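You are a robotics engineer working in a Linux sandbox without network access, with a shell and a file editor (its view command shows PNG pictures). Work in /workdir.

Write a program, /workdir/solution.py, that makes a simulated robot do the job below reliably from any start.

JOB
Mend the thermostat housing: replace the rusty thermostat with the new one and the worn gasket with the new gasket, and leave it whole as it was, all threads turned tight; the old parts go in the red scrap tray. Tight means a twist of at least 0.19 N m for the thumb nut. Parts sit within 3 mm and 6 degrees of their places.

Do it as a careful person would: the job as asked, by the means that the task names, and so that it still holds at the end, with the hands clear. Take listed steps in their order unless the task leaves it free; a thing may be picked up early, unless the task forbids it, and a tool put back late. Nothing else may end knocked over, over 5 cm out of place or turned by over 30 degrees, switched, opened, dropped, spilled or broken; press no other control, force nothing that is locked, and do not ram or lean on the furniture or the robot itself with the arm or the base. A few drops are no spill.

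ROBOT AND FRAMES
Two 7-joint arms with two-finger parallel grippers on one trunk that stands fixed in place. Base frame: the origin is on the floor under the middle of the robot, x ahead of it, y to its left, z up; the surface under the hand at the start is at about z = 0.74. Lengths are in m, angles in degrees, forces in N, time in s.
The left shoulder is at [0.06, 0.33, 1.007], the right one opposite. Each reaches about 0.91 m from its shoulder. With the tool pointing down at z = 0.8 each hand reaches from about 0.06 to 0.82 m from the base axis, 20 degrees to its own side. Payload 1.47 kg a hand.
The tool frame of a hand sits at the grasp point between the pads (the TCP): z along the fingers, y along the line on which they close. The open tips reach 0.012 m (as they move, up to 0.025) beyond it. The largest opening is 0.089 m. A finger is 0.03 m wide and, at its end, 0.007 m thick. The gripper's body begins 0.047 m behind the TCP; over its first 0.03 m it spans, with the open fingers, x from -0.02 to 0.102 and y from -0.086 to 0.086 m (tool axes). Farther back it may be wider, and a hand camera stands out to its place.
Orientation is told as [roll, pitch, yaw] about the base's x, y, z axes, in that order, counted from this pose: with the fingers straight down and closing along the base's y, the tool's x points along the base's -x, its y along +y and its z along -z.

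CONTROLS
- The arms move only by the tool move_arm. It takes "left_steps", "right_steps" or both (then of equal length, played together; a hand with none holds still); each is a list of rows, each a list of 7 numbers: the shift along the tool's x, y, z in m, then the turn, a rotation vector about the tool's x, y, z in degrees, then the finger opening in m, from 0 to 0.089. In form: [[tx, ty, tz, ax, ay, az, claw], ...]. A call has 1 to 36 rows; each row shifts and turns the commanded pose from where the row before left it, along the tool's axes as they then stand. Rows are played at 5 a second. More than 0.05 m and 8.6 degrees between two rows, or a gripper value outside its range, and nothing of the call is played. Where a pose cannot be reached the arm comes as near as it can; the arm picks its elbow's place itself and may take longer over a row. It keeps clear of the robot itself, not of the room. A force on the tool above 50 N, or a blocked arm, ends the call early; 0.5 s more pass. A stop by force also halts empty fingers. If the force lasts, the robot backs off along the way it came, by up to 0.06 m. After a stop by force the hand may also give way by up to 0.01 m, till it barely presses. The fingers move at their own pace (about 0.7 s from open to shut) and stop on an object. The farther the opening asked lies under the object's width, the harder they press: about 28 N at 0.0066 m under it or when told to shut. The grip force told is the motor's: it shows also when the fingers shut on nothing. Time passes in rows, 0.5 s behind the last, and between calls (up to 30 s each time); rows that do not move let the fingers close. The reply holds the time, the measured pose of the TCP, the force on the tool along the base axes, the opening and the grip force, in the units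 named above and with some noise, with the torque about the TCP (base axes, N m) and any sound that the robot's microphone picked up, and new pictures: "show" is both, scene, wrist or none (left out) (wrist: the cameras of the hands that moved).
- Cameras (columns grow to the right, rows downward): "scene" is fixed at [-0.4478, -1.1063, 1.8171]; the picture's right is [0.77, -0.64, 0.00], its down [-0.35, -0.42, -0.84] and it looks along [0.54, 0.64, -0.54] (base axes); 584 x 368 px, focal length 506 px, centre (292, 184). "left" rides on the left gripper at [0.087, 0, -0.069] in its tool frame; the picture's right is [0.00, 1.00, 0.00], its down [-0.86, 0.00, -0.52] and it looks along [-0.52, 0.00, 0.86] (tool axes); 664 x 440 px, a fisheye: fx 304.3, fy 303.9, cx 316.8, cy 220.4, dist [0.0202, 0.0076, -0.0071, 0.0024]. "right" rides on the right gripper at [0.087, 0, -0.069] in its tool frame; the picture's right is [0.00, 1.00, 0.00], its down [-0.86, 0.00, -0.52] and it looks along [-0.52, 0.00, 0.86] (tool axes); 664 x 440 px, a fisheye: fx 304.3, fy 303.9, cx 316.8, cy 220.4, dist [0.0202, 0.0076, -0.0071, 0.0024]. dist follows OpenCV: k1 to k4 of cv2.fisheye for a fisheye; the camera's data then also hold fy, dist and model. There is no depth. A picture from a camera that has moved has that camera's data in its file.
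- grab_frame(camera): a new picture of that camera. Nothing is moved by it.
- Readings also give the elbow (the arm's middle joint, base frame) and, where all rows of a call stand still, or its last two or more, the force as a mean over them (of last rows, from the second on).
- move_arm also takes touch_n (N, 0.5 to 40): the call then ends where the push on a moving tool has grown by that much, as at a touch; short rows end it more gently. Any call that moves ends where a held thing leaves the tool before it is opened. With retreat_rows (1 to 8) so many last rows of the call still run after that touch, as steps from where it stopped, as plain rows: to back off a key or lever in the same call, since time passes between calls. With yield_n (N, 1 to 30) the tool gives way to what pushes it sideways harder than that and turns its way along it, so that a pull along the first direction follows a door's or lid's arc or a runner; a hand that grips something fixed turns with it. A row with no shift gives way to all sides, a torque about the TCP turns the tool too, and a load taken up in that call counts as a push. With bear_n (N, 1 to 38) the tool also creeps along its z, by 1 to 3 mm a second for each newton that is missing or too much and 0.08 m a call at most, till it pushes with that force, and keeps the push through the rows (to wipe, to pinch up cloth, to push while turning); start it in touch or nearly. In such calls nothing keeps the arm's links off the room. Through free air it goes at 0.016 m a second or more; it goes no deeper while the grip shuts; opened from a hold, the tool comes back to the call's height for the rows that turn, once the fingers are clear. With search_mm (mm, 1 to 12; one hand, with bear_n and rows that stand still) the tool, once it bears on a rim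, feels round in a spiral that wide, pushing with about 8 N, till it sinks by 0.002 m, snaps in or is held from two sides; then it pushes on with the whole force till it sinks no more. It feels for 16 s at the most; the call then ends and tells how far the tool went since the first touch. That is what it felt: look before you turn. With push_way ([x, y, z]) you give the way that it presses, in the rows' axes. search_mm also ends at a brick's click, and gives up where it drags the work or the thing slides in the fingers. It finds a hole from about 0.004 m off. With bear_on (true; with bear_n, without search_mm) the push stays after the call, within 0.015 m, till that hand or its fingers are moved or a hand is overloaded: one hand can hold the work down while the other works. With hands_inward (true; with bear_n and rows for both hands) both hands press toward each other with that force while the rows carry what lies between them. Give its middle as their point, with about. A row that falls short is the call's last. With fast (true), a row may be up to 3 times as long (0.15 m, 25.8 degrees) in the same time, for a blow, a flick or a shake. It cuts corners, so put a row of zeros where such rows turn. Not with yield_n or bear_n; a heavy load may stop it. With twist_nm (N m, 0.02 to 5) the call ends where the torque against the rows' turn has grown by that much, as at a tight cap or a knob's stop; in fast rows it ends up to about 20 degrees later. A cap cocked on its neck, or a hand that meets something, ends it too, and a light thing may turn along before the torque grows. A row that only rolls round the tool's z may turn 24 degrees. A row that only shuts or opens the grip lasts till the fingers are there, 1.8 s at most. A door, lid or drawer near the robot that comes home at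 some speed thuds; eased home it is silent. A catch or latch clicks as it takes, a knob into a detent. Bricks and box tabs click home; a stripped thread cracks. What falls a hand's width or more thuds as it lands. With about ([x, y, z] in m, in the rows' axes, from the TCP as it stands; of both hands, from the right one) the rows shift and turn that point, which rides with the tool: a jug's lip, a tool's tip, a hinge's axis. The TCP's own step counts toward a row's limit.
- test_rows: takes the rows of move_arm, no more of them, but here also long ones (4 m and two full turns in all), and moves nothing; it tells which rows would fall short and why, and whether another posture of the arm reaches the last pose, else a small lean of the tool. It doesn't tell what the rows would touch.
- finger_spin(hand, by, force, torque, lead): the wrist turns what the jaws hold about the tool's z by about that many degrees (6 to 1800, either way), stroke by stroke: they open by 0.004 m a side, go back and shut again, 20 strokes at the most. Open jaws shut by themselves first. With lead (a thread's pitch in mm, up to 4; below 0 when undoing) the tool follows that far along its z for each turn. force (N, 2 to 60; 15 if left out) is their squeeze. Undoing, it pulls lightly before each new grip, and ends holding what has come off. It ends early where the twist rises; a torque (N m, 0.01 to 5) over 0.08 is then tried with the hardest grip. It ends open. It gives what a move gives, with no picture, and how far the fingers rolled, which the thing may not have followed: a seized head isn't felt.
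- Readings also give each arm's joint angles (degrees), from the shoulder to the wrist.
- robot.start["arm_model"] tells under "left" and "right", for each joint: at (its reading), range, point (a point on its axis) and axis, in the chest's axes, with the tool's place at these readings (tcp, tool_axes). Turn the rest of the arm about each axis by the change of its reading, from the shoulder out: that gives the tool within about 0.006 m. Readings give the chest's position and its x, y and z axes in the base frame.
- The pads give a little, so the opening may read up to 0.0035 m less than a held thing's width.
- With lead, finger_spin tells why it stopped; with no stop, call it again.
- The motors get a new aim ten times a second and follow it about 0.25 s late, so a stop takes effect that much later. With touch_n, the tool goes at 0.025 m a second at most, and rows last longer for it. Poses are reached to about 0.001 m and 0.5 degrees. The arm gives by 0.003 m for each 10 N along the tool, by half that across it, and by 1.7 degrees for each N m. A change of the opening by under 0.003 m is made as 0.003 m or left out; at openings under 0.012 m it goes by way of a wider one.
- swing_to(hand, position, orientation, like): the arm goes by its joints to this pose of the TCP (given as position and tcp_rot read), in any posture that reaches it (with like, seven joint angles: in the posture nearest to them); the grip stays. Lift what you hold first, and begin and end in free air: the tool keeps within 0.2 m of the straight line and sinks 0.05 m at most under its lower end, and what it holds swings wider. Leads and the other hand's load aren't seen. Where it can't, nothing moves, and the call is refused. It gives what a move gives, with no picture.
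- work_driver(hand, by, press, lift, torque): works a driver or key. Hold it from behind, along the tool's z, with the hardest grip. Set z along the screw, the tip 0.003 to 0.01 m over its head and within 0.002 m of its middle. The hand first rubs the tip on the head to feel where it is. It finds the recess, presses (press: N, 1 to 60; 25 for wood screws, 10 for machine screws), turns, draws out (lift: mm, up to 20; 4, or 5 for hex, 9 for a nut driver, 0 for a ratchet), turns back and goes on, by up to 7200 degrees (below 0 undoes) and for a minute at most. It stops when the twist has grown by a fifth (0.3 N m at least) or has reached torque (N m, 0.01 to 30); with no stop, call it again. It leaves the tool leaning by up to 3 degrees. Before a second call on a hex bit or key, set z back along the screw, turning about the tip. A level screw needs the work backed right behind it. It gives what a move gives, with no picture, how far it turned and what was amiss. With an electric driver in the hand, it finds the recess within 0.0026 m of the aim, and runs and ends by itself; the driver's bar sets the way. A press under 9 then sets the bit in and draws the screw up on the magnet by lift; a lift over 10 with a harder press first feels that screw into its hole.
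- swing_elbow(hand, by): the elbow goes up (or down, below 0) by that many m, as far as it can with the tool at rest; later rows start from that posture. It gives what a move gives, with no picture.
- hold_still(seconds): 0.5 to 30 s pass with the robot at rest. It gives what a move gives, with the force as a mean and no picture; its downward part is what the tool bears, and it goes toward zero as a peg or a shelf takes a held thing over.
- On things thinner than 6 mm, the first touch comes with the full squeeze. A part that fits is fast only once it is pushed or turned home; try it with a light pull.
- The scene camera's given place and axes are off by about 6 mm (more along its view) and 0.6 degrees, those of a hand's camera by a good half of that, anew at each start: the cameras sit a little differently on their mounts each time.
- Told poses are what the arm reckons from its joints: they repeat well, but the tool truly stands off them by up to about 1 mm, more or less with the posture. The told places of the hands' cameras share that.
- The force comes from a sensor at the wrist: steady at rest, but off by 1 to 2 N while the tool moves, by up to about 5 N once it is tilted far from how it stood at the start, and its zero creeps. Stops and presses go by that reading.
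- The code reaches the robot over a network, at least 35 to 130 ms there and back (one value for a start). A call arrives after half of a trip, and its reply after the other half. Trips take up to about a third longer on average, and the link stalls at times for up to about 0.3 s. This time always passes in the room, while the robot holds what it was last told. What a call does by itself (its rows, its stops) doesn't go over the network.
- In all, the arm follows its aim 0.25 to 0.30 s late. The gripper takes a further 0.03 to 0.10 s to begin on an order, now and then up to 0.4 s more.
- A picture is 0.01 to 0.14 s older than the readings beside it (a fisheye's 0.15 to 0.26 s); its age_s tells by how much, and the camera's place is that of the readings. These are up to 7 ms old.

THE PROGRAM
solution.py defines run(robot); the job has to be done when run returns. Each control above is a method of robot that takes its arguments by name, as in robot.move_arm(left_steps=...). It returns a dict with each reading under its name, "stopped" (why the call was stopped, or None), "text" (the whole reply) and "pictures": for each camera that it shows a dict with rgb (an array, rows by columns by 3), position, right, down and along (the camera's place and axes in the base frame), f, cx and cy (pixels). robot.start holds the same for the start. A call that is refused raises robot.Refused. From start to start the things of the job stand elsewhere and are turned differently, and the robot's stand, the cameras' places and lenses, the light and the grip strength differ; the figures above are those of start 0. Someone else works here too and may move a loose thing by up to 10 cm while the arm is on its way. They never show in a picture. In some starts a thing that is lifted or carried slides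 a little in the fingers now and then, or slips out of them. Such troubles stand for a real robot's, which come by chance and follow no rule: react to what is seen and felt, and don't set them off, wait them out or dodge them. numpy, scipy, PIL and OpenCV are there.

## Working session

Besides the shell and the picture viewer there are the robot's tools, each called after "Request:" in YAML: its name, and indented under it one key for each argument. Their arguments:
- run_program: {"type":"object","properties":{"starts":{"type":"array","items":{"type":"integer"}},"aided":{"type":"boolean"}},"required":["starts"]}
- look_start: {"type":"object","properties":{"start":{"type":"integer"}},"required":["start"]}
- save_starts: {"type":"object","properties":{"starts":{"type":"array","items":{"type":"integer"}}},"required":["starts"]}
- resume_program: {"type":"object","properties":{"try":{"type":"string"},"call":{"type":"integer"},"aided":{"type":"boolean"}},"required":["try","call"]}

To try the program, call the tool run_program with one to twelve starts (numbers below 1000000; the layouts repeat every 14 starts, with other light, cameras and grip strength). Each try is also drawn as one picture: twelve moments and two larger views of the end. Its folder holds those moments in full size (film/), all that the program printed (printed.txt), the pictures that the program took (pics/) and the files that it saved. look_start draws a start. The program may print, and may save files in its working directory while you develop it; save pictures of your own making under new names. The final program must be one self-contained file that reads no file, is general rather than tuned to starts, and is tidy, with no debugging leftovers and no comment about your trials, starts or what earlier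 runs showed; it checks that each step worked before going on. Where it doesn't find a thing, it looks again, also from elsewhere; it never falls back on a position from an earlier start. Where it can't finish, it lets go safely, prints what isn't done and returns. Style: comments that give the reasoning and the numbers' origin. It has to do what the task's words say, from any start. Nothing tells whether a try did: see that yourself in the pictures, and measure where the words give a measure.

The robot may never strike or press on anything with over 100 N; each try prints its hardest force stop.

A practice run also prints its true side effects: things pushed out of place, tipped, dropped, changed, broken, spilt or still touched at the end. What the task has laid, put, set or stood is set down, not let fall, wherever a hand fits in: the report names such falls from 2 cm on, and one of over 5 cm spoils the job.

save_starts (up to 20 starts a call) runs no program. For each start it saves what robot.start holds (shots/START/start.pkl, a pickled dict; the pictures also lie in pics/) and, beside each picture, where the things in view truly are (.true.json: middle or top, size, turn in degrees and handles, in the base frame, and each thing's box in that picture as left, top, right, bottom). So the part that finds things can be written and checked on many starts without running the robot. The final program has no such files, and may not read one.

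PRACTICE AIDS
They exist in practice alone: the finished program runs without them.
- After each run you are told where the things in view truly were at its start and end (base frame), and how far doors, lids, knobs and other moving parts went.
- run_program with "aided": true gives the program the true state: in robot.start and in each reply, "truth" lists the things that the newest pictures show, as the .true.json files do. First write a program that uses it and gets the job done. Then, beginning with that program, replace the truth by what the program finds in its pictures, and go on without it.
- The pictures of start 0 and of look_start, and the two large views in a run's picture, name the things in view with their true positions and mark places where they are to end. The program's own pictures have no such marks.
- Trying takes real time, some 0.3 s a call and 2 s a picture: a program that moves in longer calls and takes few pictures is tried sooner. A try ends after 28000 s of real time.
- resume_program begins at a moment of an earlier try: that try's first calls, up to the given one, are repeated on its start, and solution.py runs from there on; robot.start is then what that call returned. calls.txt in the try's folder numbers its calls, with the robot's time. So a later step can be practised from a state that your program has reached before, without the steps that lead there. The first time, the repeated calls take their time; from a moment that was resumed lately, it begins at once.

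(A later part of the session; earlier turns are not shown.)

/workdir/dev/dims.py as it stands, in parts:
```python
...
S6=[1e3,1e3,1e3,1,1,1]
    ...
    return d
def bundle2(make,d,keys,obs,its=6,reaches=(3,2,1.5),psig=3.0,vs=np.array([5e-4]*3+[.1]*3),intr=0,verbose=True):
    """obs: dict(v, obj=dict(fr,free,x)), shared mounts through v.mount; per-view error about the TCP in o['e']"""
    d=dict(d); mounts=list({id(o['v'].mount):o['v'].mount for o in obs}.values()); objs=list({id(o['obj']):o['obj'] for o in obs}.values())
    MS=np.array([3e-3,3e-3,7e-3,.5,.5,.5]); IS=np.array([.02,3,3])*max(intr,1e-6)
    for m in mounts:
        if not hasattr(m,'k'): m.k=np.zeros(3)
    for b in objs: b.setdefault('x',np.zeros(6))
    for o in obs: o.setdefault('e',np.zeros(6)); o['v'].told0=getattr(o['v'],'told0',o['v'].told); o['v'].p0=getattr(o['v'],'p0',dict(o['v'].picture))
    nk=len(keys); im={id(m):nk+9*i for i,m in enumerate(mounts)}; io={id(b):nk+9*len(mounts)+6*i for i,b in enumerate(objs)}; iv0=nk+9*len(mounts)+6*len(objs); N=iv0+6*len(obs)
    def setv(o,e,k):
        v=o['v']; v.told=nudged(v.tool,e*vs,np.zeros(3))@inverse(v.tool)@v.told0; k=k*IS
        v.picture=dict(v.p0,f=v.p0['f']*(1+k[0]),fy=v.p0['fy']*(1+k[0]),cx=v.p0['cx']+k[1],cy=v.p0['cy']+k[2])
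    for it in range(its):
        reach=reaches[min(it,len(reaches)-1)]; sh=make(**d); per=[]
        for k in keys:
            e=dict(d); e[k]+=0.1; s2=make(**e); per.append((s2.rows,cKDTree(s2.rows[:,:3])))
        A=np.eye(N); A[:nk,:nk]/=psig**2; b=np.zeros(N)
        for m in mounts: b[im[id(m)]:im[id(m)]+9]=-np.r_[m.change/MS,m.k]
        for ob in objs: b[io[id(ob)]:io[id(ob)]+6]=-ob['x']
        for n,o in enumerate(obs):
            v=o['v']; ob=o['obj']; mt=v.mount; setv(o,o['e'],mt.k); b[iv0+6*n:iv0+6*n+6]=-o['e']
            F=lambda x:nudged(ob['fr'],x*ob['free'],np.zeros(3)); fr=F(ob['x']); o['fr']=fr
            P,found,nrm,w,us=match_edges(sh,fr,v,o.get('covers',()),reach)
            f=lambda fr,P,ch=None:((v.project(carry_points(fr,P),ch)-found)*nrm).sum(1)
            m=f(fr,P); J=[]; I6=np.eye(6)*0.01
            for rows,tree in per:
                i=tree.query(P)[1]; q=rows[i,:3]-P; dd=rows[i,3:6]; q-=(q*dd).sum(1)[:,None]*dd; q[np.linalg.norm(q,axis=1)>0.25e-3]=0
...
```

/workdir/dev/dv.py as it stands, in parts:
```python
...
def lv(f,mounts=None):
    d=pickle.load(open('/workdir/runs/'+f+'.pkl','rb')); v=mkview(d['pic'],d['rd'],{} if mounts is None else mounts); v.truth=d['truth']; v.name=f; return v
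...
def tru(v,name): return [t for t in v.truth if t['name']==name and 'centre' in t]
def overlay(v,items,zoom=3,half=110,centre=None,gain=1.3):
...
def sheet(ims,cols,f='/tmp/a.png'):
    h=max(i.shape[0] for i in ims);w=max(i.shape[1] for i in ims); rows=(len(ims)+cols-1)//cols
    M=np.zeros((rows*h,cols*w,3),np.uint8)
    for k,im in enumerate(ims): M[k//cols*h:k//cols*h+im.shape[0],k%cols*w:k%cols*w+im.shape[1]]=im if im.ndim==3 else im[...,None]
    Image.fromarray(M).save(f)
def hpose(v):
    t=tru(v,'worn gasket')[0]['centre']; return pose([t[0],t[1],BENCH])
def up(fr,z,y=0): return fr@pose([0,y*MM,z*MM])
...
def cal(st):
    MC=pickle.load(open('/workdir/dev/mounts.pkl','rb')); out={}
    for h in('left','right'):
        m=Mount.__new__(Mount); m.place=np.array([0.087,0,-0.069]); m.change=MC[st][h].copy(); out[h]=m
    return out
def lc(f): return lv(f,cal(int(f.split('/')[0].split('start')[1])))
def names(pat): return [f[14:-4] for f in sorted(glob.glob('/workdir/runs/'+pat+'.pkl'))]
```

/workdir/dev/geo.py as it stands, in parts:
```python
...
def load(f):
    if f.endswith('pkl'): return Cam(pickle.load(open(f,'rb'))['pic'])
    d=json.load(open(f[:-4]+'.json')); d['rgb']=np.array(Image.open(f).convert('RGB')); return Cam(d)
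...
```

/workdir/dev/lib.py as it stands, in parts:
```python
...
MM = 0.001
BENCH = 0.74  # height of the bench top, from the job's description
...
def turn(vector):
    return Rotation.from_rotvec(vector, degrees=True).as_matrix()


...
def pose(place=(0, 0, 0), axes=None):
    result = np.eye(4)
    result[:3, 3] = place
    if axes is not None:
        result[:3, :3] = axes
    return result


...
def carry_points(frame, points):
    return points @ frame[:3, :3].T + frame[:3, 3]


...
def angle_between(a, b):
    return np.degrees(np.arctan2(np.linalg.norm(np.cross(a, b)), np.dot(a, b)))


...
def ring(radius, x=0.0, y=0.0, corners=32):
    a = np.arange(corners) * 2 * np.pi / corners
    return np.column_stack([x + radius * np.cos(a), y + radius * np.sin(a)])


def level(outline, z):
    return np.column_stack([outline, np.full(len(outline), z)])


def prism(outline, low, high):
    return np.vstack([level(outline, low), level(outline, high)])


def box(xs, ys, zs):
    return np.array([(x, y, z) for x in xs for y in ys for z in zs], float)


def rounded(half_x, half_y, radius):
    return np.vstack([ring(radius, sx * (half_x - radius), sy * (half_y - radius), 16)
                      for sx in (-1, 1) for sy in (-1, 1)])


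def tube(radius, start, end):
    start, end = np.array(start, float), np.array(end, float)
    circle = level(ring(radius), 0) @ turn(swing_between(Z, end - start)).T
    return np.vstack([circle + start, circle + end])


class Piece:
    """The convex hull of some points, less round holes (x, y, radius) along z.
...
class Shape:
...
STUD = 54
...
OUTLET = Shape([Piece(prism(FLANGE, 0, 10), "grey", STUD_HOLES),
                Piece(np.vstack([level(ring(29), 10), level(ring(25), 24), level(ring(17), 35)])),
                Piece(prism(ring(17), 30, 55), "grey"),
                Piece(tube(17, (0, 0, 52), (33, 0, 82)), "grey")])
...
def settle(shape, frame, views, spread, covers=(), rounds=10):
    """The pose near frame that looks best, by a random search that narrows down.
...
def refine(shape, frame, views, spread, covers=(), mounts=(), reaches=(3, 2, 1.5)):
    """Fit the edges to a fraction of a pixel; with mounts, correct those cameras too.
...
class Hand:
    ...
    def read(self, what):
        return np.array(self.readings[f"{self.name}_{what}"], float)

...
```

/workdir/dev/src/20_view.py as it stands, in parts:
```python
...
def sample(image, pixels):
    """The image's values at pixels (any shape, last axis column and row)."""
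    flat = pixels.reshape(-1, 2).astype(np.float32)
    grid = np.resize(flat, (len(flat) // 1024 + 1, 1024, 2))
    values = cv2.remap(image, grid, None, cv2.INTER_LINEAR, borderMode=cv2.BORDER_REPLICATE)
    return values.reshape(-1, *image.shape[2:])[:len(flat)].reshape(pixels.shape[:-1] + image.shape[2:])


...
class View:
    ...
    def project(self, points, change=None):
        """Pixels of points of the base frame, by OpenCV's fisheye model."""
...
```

View /tmp/a.png

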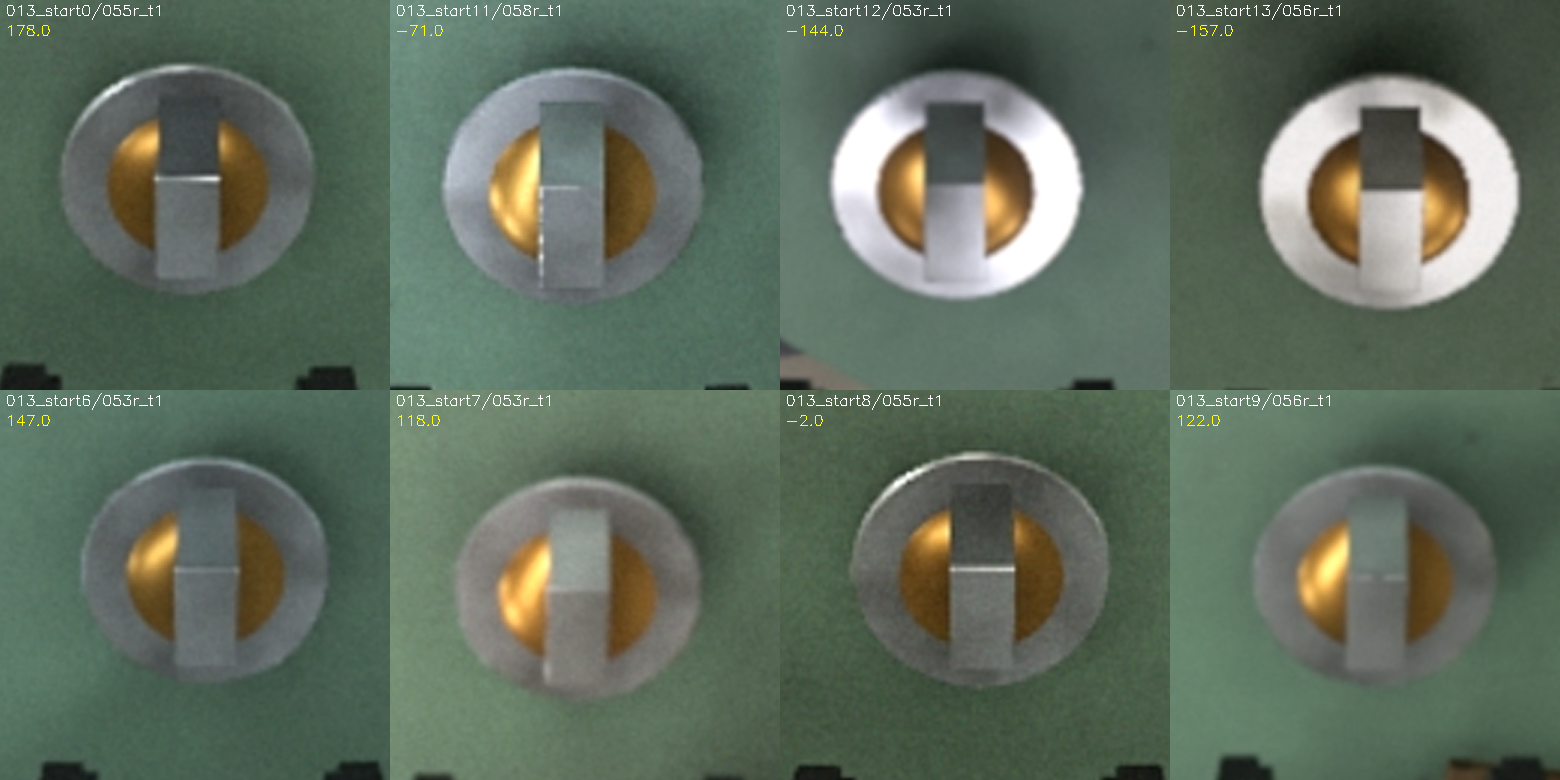

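```bash
cd /workdir/dev; python - <<'EOF'
s=open('dims.py').read()
s=s.replace("intr=0,verbose=True):","intr=0,verbose=True,fixm=False):")
s=s.replace("        for m in mounts: b[im[id(m)]:im[id(m)]+9]=-np.r_[m.change/MS,m.k]\n","""        for m in mounts:
            i0=im[id(m)]
            if fixm: A[i0:i0+9,i0:i0+9]*=1e8
            else: b[i0:i0+9]=-np.r_[m.change/MS,m.k]
""")
open('dims.py','w').write(s)
EOF
cat > t7.py <<'EOF'
from dims import *
def make(R,fz,ft,dr,dz,bw,bl,bt,top,lr):
    return Shape([Piece(prism(ring(R, corners=48), fz, ft), 'grey'),
                  Piece(np.vstack([level(ring(dr*np.cos(a)), ft+dz*np.sin(a)) for a in np.radians([0,25,50,75])]), 'brass'),
                  Piece(np.vstack([box((-bw, bw), (-bl, bl), (ft,)), box((-bw, bw), (-bt, bt), (top,))]), 'grey'),
                  Piece(prism(ring(lr), 0, fz))], step=1.5)
d=dict(R=27,fz=27,ft=30,dr=16.5,dz=9,bw=6,bl=21,bt=9,top=47,lr=15)
obs=[]
for st in (0,5,6,7,8,9,10,11,12,13):
    M=cal(st); ob=None
    for n in names(f'013_start{st}/*r_*')+(names('002_start0/t*') if st==0 else []):
        v=lv(n,M); t=tru(v,'new thermostat')
        if not t: continue
        t=t[0]; fr=pose([*t['centre'][:2],BENCH],turn(Z*(t['yaw']+90)))
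        if np.linalg.norm(v.told[:3,3]-fr[:3,3])>0.36 or sample(v.clear,v.project(fr[:3,3]+Z*0.03)[None])[0]<1: continue
        ob=ob or dict(fr=fr,free=np.array([1e-3,1e-3,3e-4,.1,.1,1]))
        obs.append(dict(v=v,obj=ob))
print(len(obs))
V=np.array([1.5e-4]*3+[.03]*3)
d=bundle2(make,d,[],obs,its=3,reaches=(4,3),vs=V,fixm=True)
d=bundle2(make,d,[k for k in d if k!='lr'],obs,its=8,reaches=(4,3,3,2,2,1.5),vs=V,fixm=True,verbose=2)
print(np.array([b['x']*b['free']*S6 for b in {id(o['obj']):o['obj'] for o in obs}.values()]))
sh=make(**d)
sheet([overlay(o['v'],[(sh,o['fr'])],zoom=3.5,half=55) for o in obs[:16]],4)
EOF
python t7.py
```

```text
Traceback (most recent call last):
  File "/workdir/dev/t7.py", line 12, in <module>
    v=lv(n,M); t=tru(v,'new thermostat')
  File "/workdir/dev/dv.py", line 15, in lv
    d=pickle.load(open('/workdir/runs/'+f+'.pkl','rb')); v=mkview(d['pic'],d['rd'],{} if mounts is None else mounts); v.truth=d['truth']; v.name=f; return v
                                                                                                                              ~^^^^^^^^^
KeyError: 'truth'
```

View /tmp/a.png

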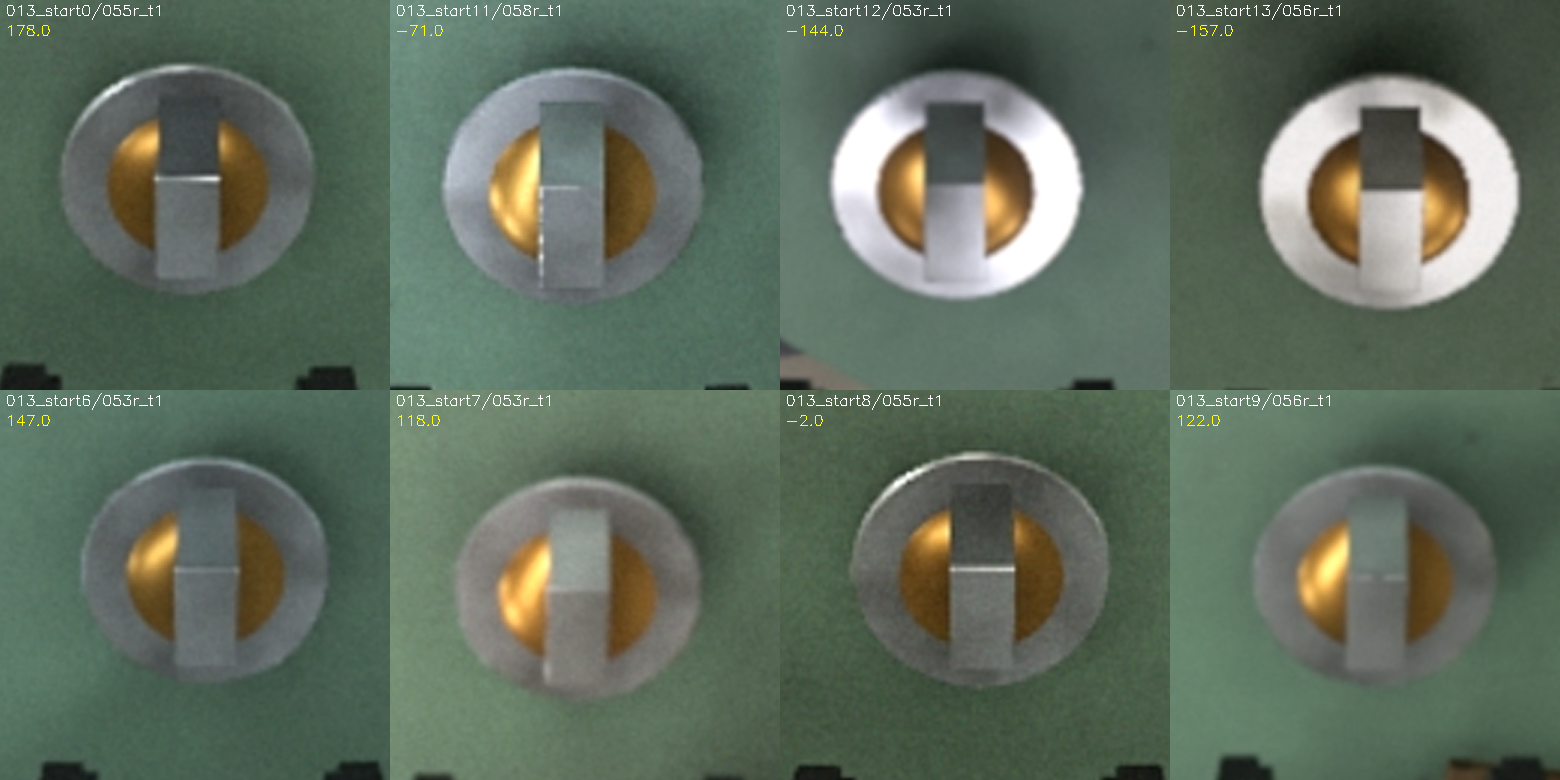

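```bash
cd /workdir/dev; python - <<'EOF'
import pickle
for f in ('002_start0/t1','007_start0/e0','008_start0/g1'):
    d=pickle.load(open(f'/workdir/runs/{f}.pkl','rb')); print(f,list(d), list(d.get('rd',{}))[:30], 'truth' in d.get('rd',{}))
EOF
sed -i "s/v.truth=d\['truth'\]/v.truth=d.get('truth') or d['rd'].get('truth') or json.load(open('\/workdir\/shots\/0\/pics\/000_scene.true.json'))['things']/" dv.py; python t7.py
```

```text
002_start0/t1 ['pic', 'rd'] ['stopped', 'text', 't', 'left_position', 'left_tcp_rot', 'left_force', 'left_torque', 'left_width', 'left_gripper_force', 'left_joint angles', 'left_elbow', 'right_position', 'right_tcp_rot', 'right_force', 'right_torque', 'right_width', 'right_gripper_force', 'right_joint angles', 'right_elbow', 'chest position', 'chest axes', 'truth', 'arm_model', "left joints allow a turn about the tool's z of", 'right hand out of reach, approached as far as the arm can', "right joints allow a turn about the tool's z of", 'taken'] True
007_start0/e0 ['pic', 'truth', 'rd'] ['stopped', 'text', 't', 'left_position', 'left_tcp_rot', 'left_force', 'left_torque', 'left_width', 'left_gripper_force', 'left_joint angles', 'left_elbow', 'right_position', 'right_tcp_rot', 'right_force', 'right_torque', 'right_width', 'right_gripper_force', 'right_joint angles', 'right_elbow', "left joints allow a turn about the tool's z of", 'chest position', 'chest axes', 'truth', 'arm_model', 'taken', 'left_mean force', 'right_mean force', 'stopped in row 10 (left hand)', 'stopped in row 7 (left hand)'] True
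008_start0/g1 ['pic', 'truth', 'rd'] ['stopped', 'text', 't', 'left_position', 'left_tcp_rot', 'left_force', 'left_torque', 'left_width', 'left_gripper_force', 'left_joint angles', 'left_elbow', 'right_position', 'right_tcp_rot', 'right_force', 'right_torque', 'right_width', 'right_gripper_force', 'right_joint angles', 'right_elbow', "left joints allow a turn about the tool's z of", 'chest position', 'chest axes', 'truth', 'arm_model', 'right hand out of reach, approached as far as the arm can', "right joints allow a turn about the tool's z of", 'taken'] True
38
2 q 0.374 {} view err rms [0.08 0.12 0.07 0.01 0.01 0.  ]
0 q 0.383 {'R': 26.52, 'fz': 25.93, 'ft': 29.0, 'dr': 16.94, 'dz': 8.89, 'bw': 5.96, 'bl': 20.95, 'bt': 9.71, 'top': 46.24} view err rms [0.08 0.13 0.06 0.01 0.01 0.01]
1 q 0.663 {'R': 26.4, 'fz': 25.86, 'ft': 29.01, 'dr': 17.04, 'dz': 8.53, 'bw': 5.95, 'bl': 20.88, 'bt': 10.11, 'top': 46.32} view err rms [0.09 0.14 0.06 0.01 0.01 0.01]
2 q 0.692 {'R': 26.35, 'fz': 25.83, 'ft': 29.04, 'dr': 17.07, 'dz': 8.1, 'bw': 5.94, 'bl': 20.82, 'bt': 10.47, 'top': 46.36} view err rms [0.1  0.15 0.06 0.01 0.01 0.01]
3 q 0.699 {'R': 26.33, 'fz': 25.74, 'ft': 29.01, 'dr': 17.08, 'dz': 7.91, 'bw': 5.94, 'bl': 20.83, 'bt': 10.68, 'top': 46.36} view err rms [0.09 0.14 0.05 0.01 0.01 0.01]
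4 q 0.702 {'R': 26.32, 'fz': 25.7, 'ft': 29.01, 'dr': 17.09, 'dz': 7.7, 'bw': 5.93, 'bl': 20.87, 'bt': 10.81, 'top': 46.35} view err rms [0.09 0.14 0.06 0.01 0.01 0.01]
5 q 0.706 {'R': 26.31, 'fz': 25.67, 'ft': 29.01, 'dr': 17.09, 'dz': 7.53, 'bw': 5.93, 'bl': 20.9, 'bt': 10.89, 'top': 46.35} view err rms [0.08 0.13 0.05 0.01 0.01 0.  ]
6 q 0.705 {'R': 26.31, 'fz': 25.66, 'ft': 29.02, 'dr': 17.09, 'dz': 7.38, 'bw': 5.93, 'bl': 20.92, 'bt': 10.95, 'top': 46.35} view err rms [0.08 0.13 0.05 0.01 0.01 0.  ]
7 q 0.704 {'R': 26.3, 'fz': 25.66, 'ft': 29.02, 'dr': 17.09, 'dz': 7.23, 'bw': 5.92, 'bl': 20.94, 'bt': 10.98, 'top': 46.35} view err rms [0.08 0.13 0.05 0.01 0.01 0.  ]
[[ 0.23  0.13  0.01 -0.02 -0.04  0.15]
 [ 0.5   0.57  0.09 -0.   -0.01  0.33]
 [-0.39 -0.38 -0.22  0.02  0.05  0.05]
 [ 0.03  0.47  0.11 -0.01  0.03 -0.42]
 [ 0.89  0.36  0.27 -0.01  0.01 -0.31]
 [-0.37 -0.48 -0.14  0.01  0.02 -0.31]
 [-0.05  0.02  0.09 -0.   -0.01  0.19]
 [ 0.02  0.42  0.22  0.01 -0.01  0.26]
 [ 0.32  0.07 -0.35  0.03 -0.02  0.04]
 [ 0.65 -0.39 -0.05  0.03  0.01 -0.26]]
```

View /tmp/a.png

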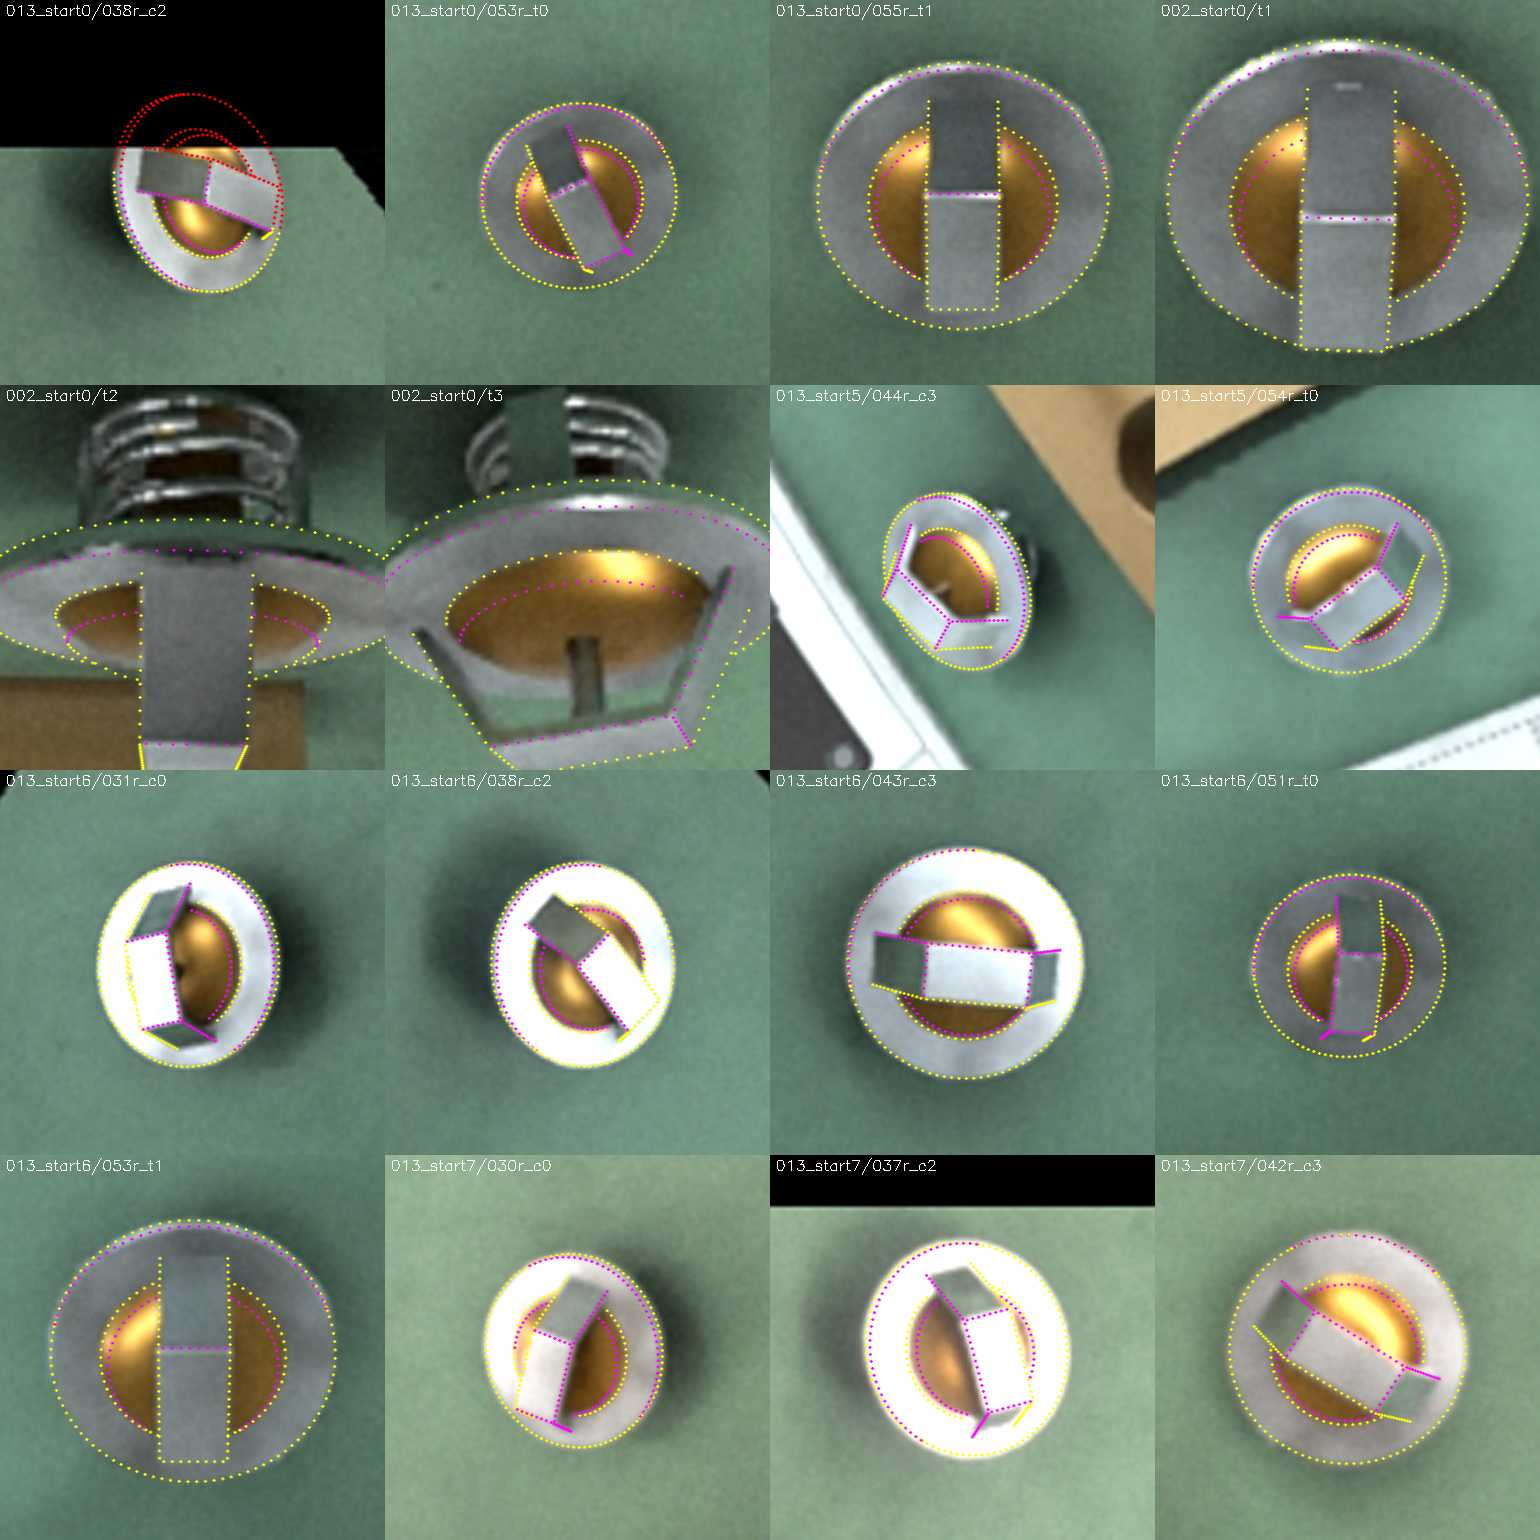

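```bash
cd /workdir/dev; cat > t8.py <<'EOF'
from dims import *
def make(R,r,th,hr,br,tw,tl,bn,bh,st):
    FL=np.vstack([ring(R, corners=48), ring(r, 0, st), ring(r, 0, -st)])
    return Shape([Piece(prism(FL, 0, th), 'blue', [(0,st,hr),(0,-st,hr),(0, 0, br)])]
                 + [Piece(box((s * near, s * tl), (-tw, tw), (0, high)), 'blue')
                    for s in (-1, 1) for near, high in ((30, th), (bn, bh))],step=2)
d=dict(R=38,r=15,th=4,hr=4.75,br=25,tw=9,tl=56,bn=47,bh=12,st=54)
obs=[]; sh=make(**d)
for st in (0,5,6,7,8,9,10,11,12,13):
    M=cal(st); vs=[lv(n,M) for n in names(f'013_start{st}/*r_g*')+(names('002_start0/g*') if st==0 else [])]
    t=tru(vs[0],'new gasket')[0]; fr=pose(np.array(t['centre'])-Z*0.006,turn(Z*(t['yaw']+90)))
    fr=settle(sh,fr,vs[:2],np.array([2e-3,2e-3,2e-3,8,8,2])); f=refine(sh,fr,vs,np.array([2e-3,2e-3,2e-3,8,8,2]),reaches=(4,3,2,1.5))
    print(st,len(vs),t['tilt'],round(angle_between(Z,f.frame[:3,2]),1),(carry_points(f.frame,sh.middle)-t['centre'])*1e3,round(f.quality,2))
    ob=dict(fr=f.frame,free=np.array([1e-3,1e-3,1e-3,1,1,1])); obs+=[dict(v=v,obj=ob) for v in vs]
V=np.array([1.5e-4]*3+[.03]*3)
d=bundle2(make,d,list(d),obs,its=8,reaches=(4,3,3,2,2,1.5),vs=V,fixm=True,verbose=2)
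sh=make(**d)
sheet([overlay(o['v'],[(sh,o['fr'])],zoom=2.2,half=130) for o in obs[1:5]+obs[6:16:2]],3)
EOF
python t8.py
```

```text
0 5 0 0.2 [ 0.44  0.51 -0.57] 0.82
5 2 10 10.0 [-0.28  0.11 -1.43] 0.84
6 2 9 8.9 [ 0.14  0.59 -1.59] 0.84
7 2 12 12.5 [ 0.34 -0.49 -1.38] 0.79
8 2 8 7.9 [ 0.29  2.15 -1.87] 0.81
9 2 13 13.1 [-0.14  0.97 -2.07] 0.82
10 2 0 0.2 [ 0.07 -0.27 -1.51] 0.85
11 2 12 11.9 [-0.55 -0.22 -1.97] 0.79
12 2 13 13.1 [ 0.1  -0.94 -1.66] 0.85
13 2 11 10.6 [-0.5  -0.45 -1.18] 0.8
0 q 0.599 {'R': 37.72, 'r': 14.68, 'th': 3.69, 'hr': 4.91, 'br': 25.27, 'tw': 8.79, 'tl': 55.78, 'bn': 47.26, 'bh': 11.45, 'st': 54.15} view err rms [0.11 0.15 0.07 0.01 0.01 0.  ]
1 q 0.800 {'R': 37.7, 'r': 14.61, 'th': 3.64, 'hr': 4.98, 'br': 25.32, 'tw': 8.75, 'tl': 55.73, 'bn': 47.26, 'bh': 11.37, 'st': 54.2} view err rms [0.13 0.17 0.07 0.02 0.01 0.01]
2 q 0.816 {'R': 37.71, 'r': 14.59, 'th': 3.58, 'hr': 5.02, 'br': 25.37, 'tw': 8.73, 'tl': 55.73, 'bn': 47.28, 'bh': 11.29, 'st': 54.25} view err rms [0.13 0.17 0.07 0.02 0.01 0.01]
3 q 0.814 {'R': 37.73, 'r': 14.59, 'th': 3.55, 'hr': 5.02, 'br': 25.37, 'tw': 8.73, 'tl': 55.74, 'bn': 47.3, 'bh': 11.29, 'st': 54.26} view err rms [0.13 0.17 0.06 0.02 0.01 0.  ]
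4 q 0.813 {'R': 37.73, 'r': 14.59, 'th': 3.53, 'hr': 5.01, 'br': 25.37, 'tw': 8.72, 'tl': 55.74, 'bn': 47.3, 'bh': 11.28, 'st': 54.27} view err rms [0.12 0.17 0.06 0.02 0.01 0.  ]
5 q 0.816 {'R': 37.74, 'r': 14.6, 'th': 3.54, 'hr': 5.0, 'br': 25.36, 'tw': 8.72, 'tl': 55.74, 'bn': 47.32, 'bh': 11.3, 'st': 54.28} view err rms [0.11 0.16 0.06 0.01 0.01 0.  ]
6 q 0.806 {'R': 37.73, 'r': 14.62, 'th': 3.55, 'hr': 4.99, 'br': 25.35, 'tw': 8.72, 'tl': 55.75, 'bn': 47.31, 'bh': 11.32, 'st': 54.26} view err rms [0.11 0.16 0.06 0.01 0.01 0.  ]
7 q 0.808 {'R': 37.74, 'r': 14.63, 'th': 3.56, 'hr': 4.98, 'br': 25.34, 'tw': 8.72, 'tl': 55.75, 'bn': 47.31, 'bh': 11.33, 'st': 54.25} view err rms [0.11 0.16 0.05 0.01 0.01 0.  ]
```

View /tmp/a.png

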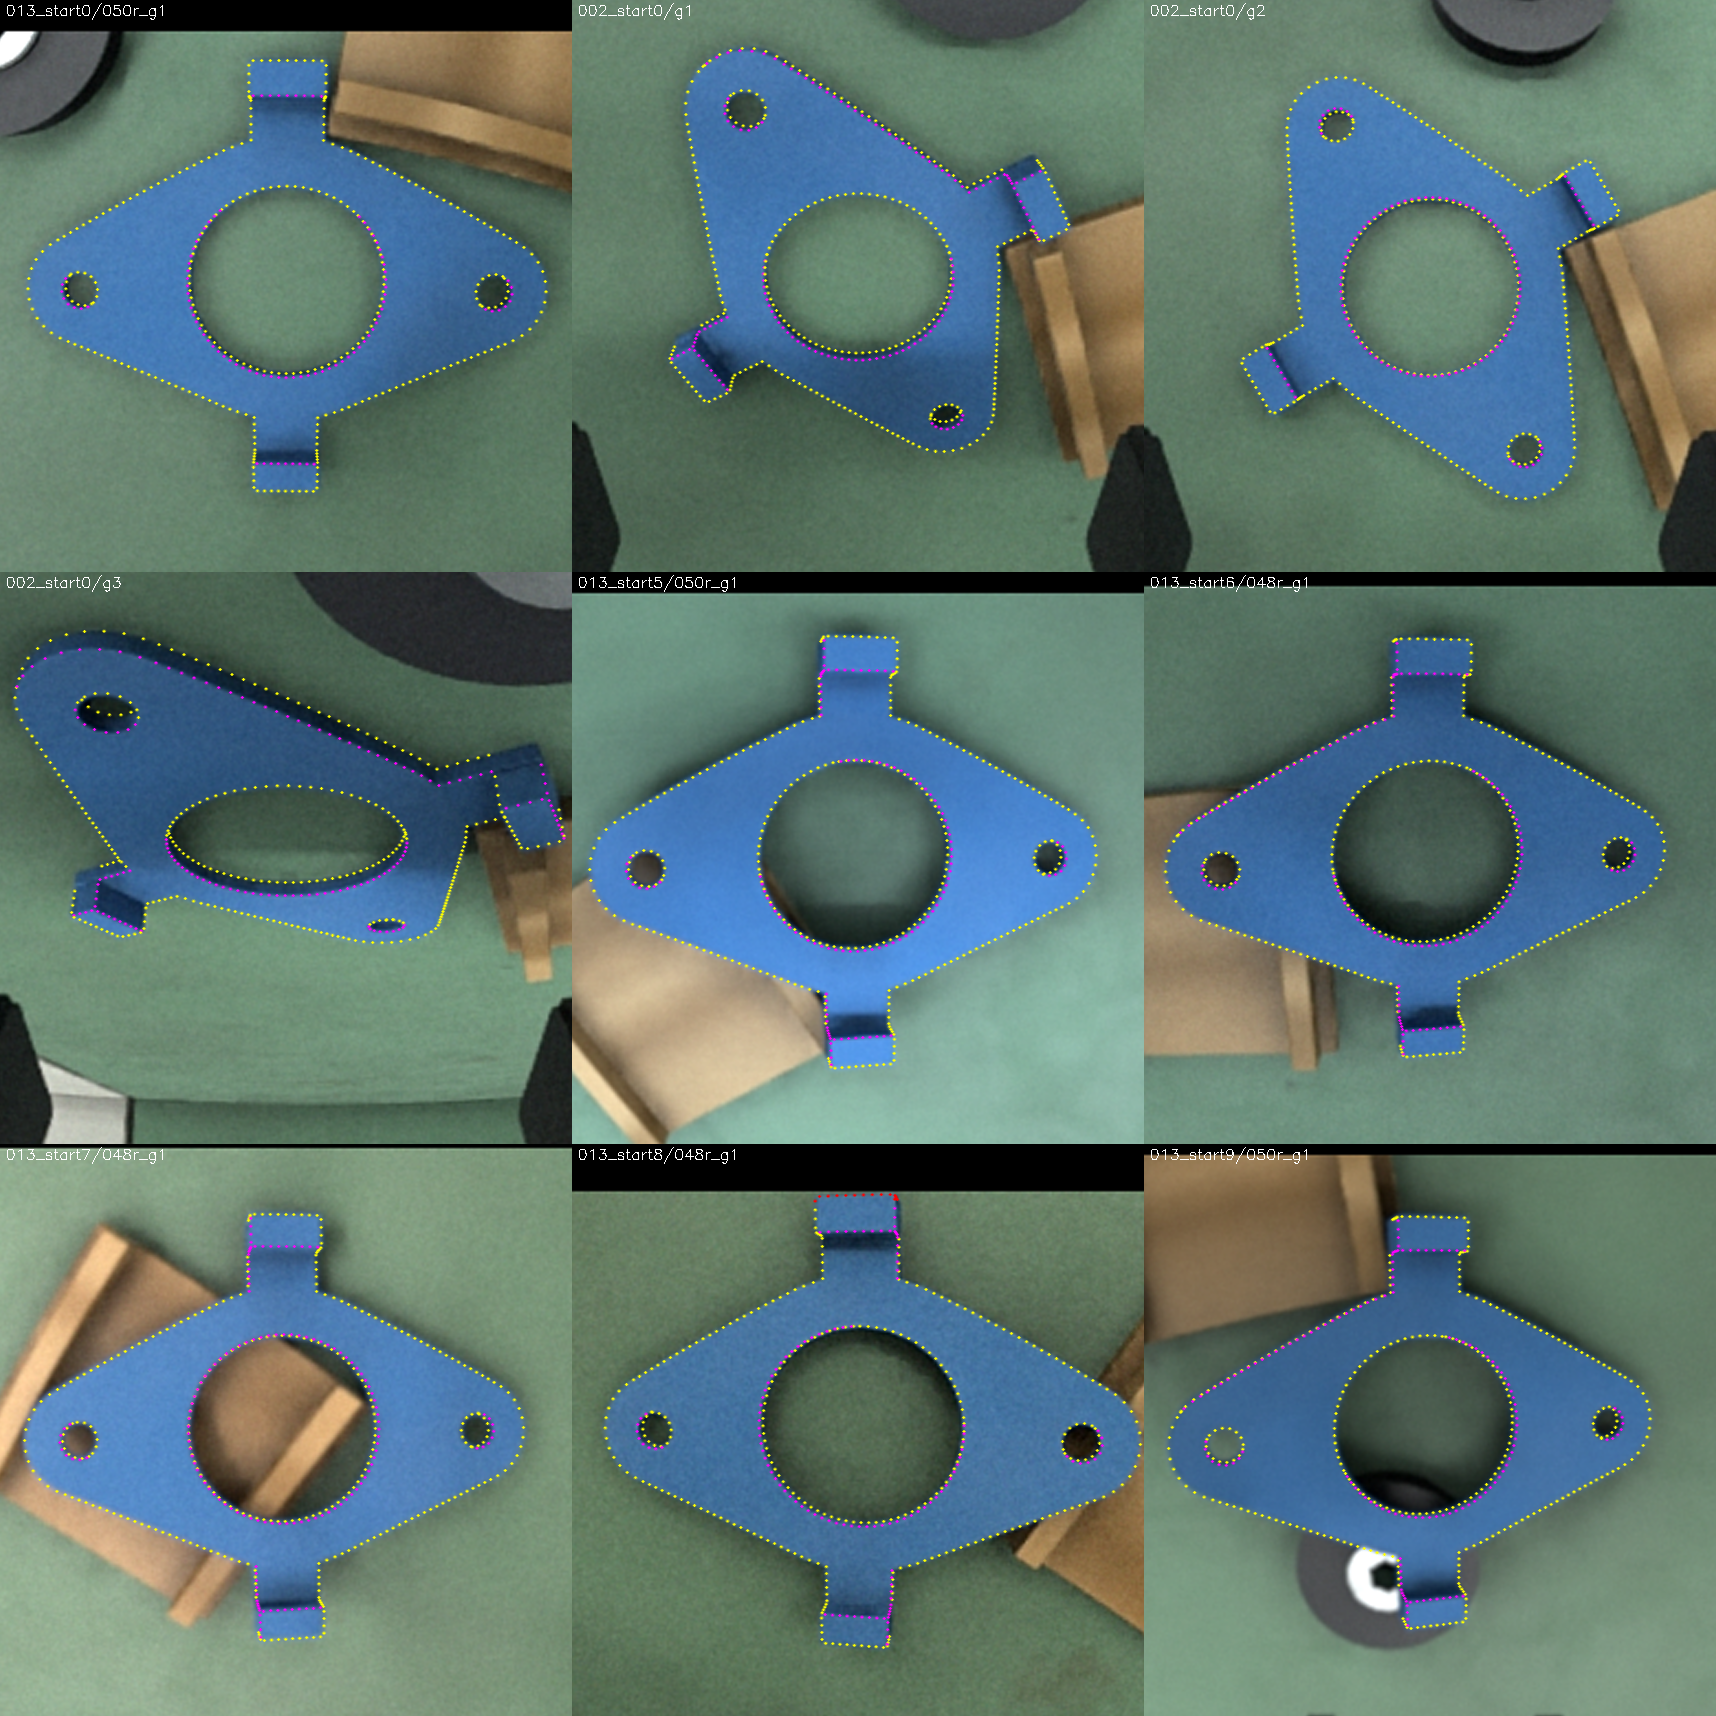

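```bash
cd /workdir/dev; cat > t9.py <<'EOF'
from dims import *
def flange(i=0): return np.vstack([ring(38-i, corners=48), ring(15-i, 0, STUD), ring(15-i, 0, -STUD)])
def make(fl,ft,i,rr,sr,sh,px=62.2,py=105.2):
    return Shape([Piece(prism(rounded(px,py,8.8), 0, 7.1), "black"),
     Piece(prism(flange(i), fl, ft), "grey", [(0, 0, rr)]),
     Piece(prism(ring(35), 8, 61)),
     Piece(np.vstack([box((-5, 5), (-72, 72), (8,)),box((-5,5),(-60,60),(54,))])),
     Piece(tube(12, (-66, 0, 30), (66, 0, 30)))]
    + [Piece(prism(ring(sr, 0, y, 16), 64, sh), "grey") for y in (-STUD, STUD)]
    + [Piece(prism(ring(10, x, y, 12), 8, 15)) for x in (-48, 48) for y in (-91, 91)], step=2.5)
d=dict(fl=52,ft=63,i=0,rr=28,sr=4,sh=86)
M=cal(0); ob=dict(fr=pose([.645,.12,BENCH]),free=np.array([1e-3,1e-3,3e-4,.03,.03,.05]))
obs=[dict(v=lv(n,M),obj=ob) for n in names('007_start0/e*')]
V=np.array([2e-4]*3+[.05]*3)
d=bundle2(make,d,list(d),obs,its=8,reaches=(4,3,3,2,2,1.5),vs=V,fixm=True,verbose=2); print(ob['x'])
sh=make(**d)
ims=[overlay(o['v'],[(sh,o['fr'])],zoom=2,half=150,centre=o['v'].project(carry_points(o['fr'],Z*0.05))) for o in obs]
for n in ('013_start5/023l_c3','013_start5/044r_c3','013_start5/016l_c2'):
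    v=lc(n); H=hpose(v); ims.append(overlay(v,[(Shape([Piece(p.points/MM,'grey') for p in sh.pieces[2:5]+sh.pieces[7:]]),H)]+[(Shape([Piece(p.points/MM,'grey') for p in OUTLET.pieces]),up(H,68))],zoom=2.4,half=125,centre=v.project(carry_points(H,Z*0.08))))
sheet(ims,3)
EOF
python t9.py
```

```text
0 q 0.098 {'fl': 52.08, 'ft': 62.97, 'i': -0.16, 'rr': 28.05, 'sr': 3.74, 'sh': 85.96} view err rms [0.36 0.46 0.08 0.07 0.05 0.05]
1 q 0.330 {'fl': 52.01, 'ft': 63.02, 'i': -0.17, 'rr': 28.01, 'sr': 3.63, 'sh': 85.93} view err rms [0.49 0.65 0.18 0.1  0.05 0.06]
2 q 0.385 {'fl': 51.89, 'ft': 62.99, 'i': -0.18, 'rr': 28.0, 'sr': 3.56, 'sh': 85.9} view err rms [0.58 0.79 0.3  0.13 0.06 0.05]
3 q 0.454 {'fl': 51.84, 'ft': 63.03, 'i': -0.19, 'rr': 28.04, 'sr': 3.57, 'sh': 85.79} view err rms [0.62 0.83 0.32 0.13 0.06 0.05]
4 q 0.473 {'fl': 51.83, 'ft': 63.06, 'i': -0.18, 'rr': 28.06, 'sr': 3.56, 'sh': 85.87} view err rms [0.67 0.88 0.35 0.14 0.06 0.04]
5 q 0.510 {'fl': 51.83, 'ft': 63.1, 'i': -0.19, 'rr': 28.06, 'sr': 3.59, 'sh': 85.93} view err rms [0.67 0.89 0.34 0.13 0.06 0.04]
6 q 0.505 {'fl': 51.92, 'ft': 63.13, 'i': -0.21, 'rr': 28.05, 'sr': 3.61, 'sh': 85.91} view err rms [0.67 0.89 0.33 0.12 0.06 0.03]
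7 q 0.504 {'fl': 51.92, 'ft': 63.16, 'i': -0.23, 'rr': 28.06, 'sr': 3.63, 'sh': 85.92} view err rms [0.68 0.89 0.32 0.12 0.06 0.03]
[ 0.66  0.27  0.53 -0.63 -0.47 -1.21]
```

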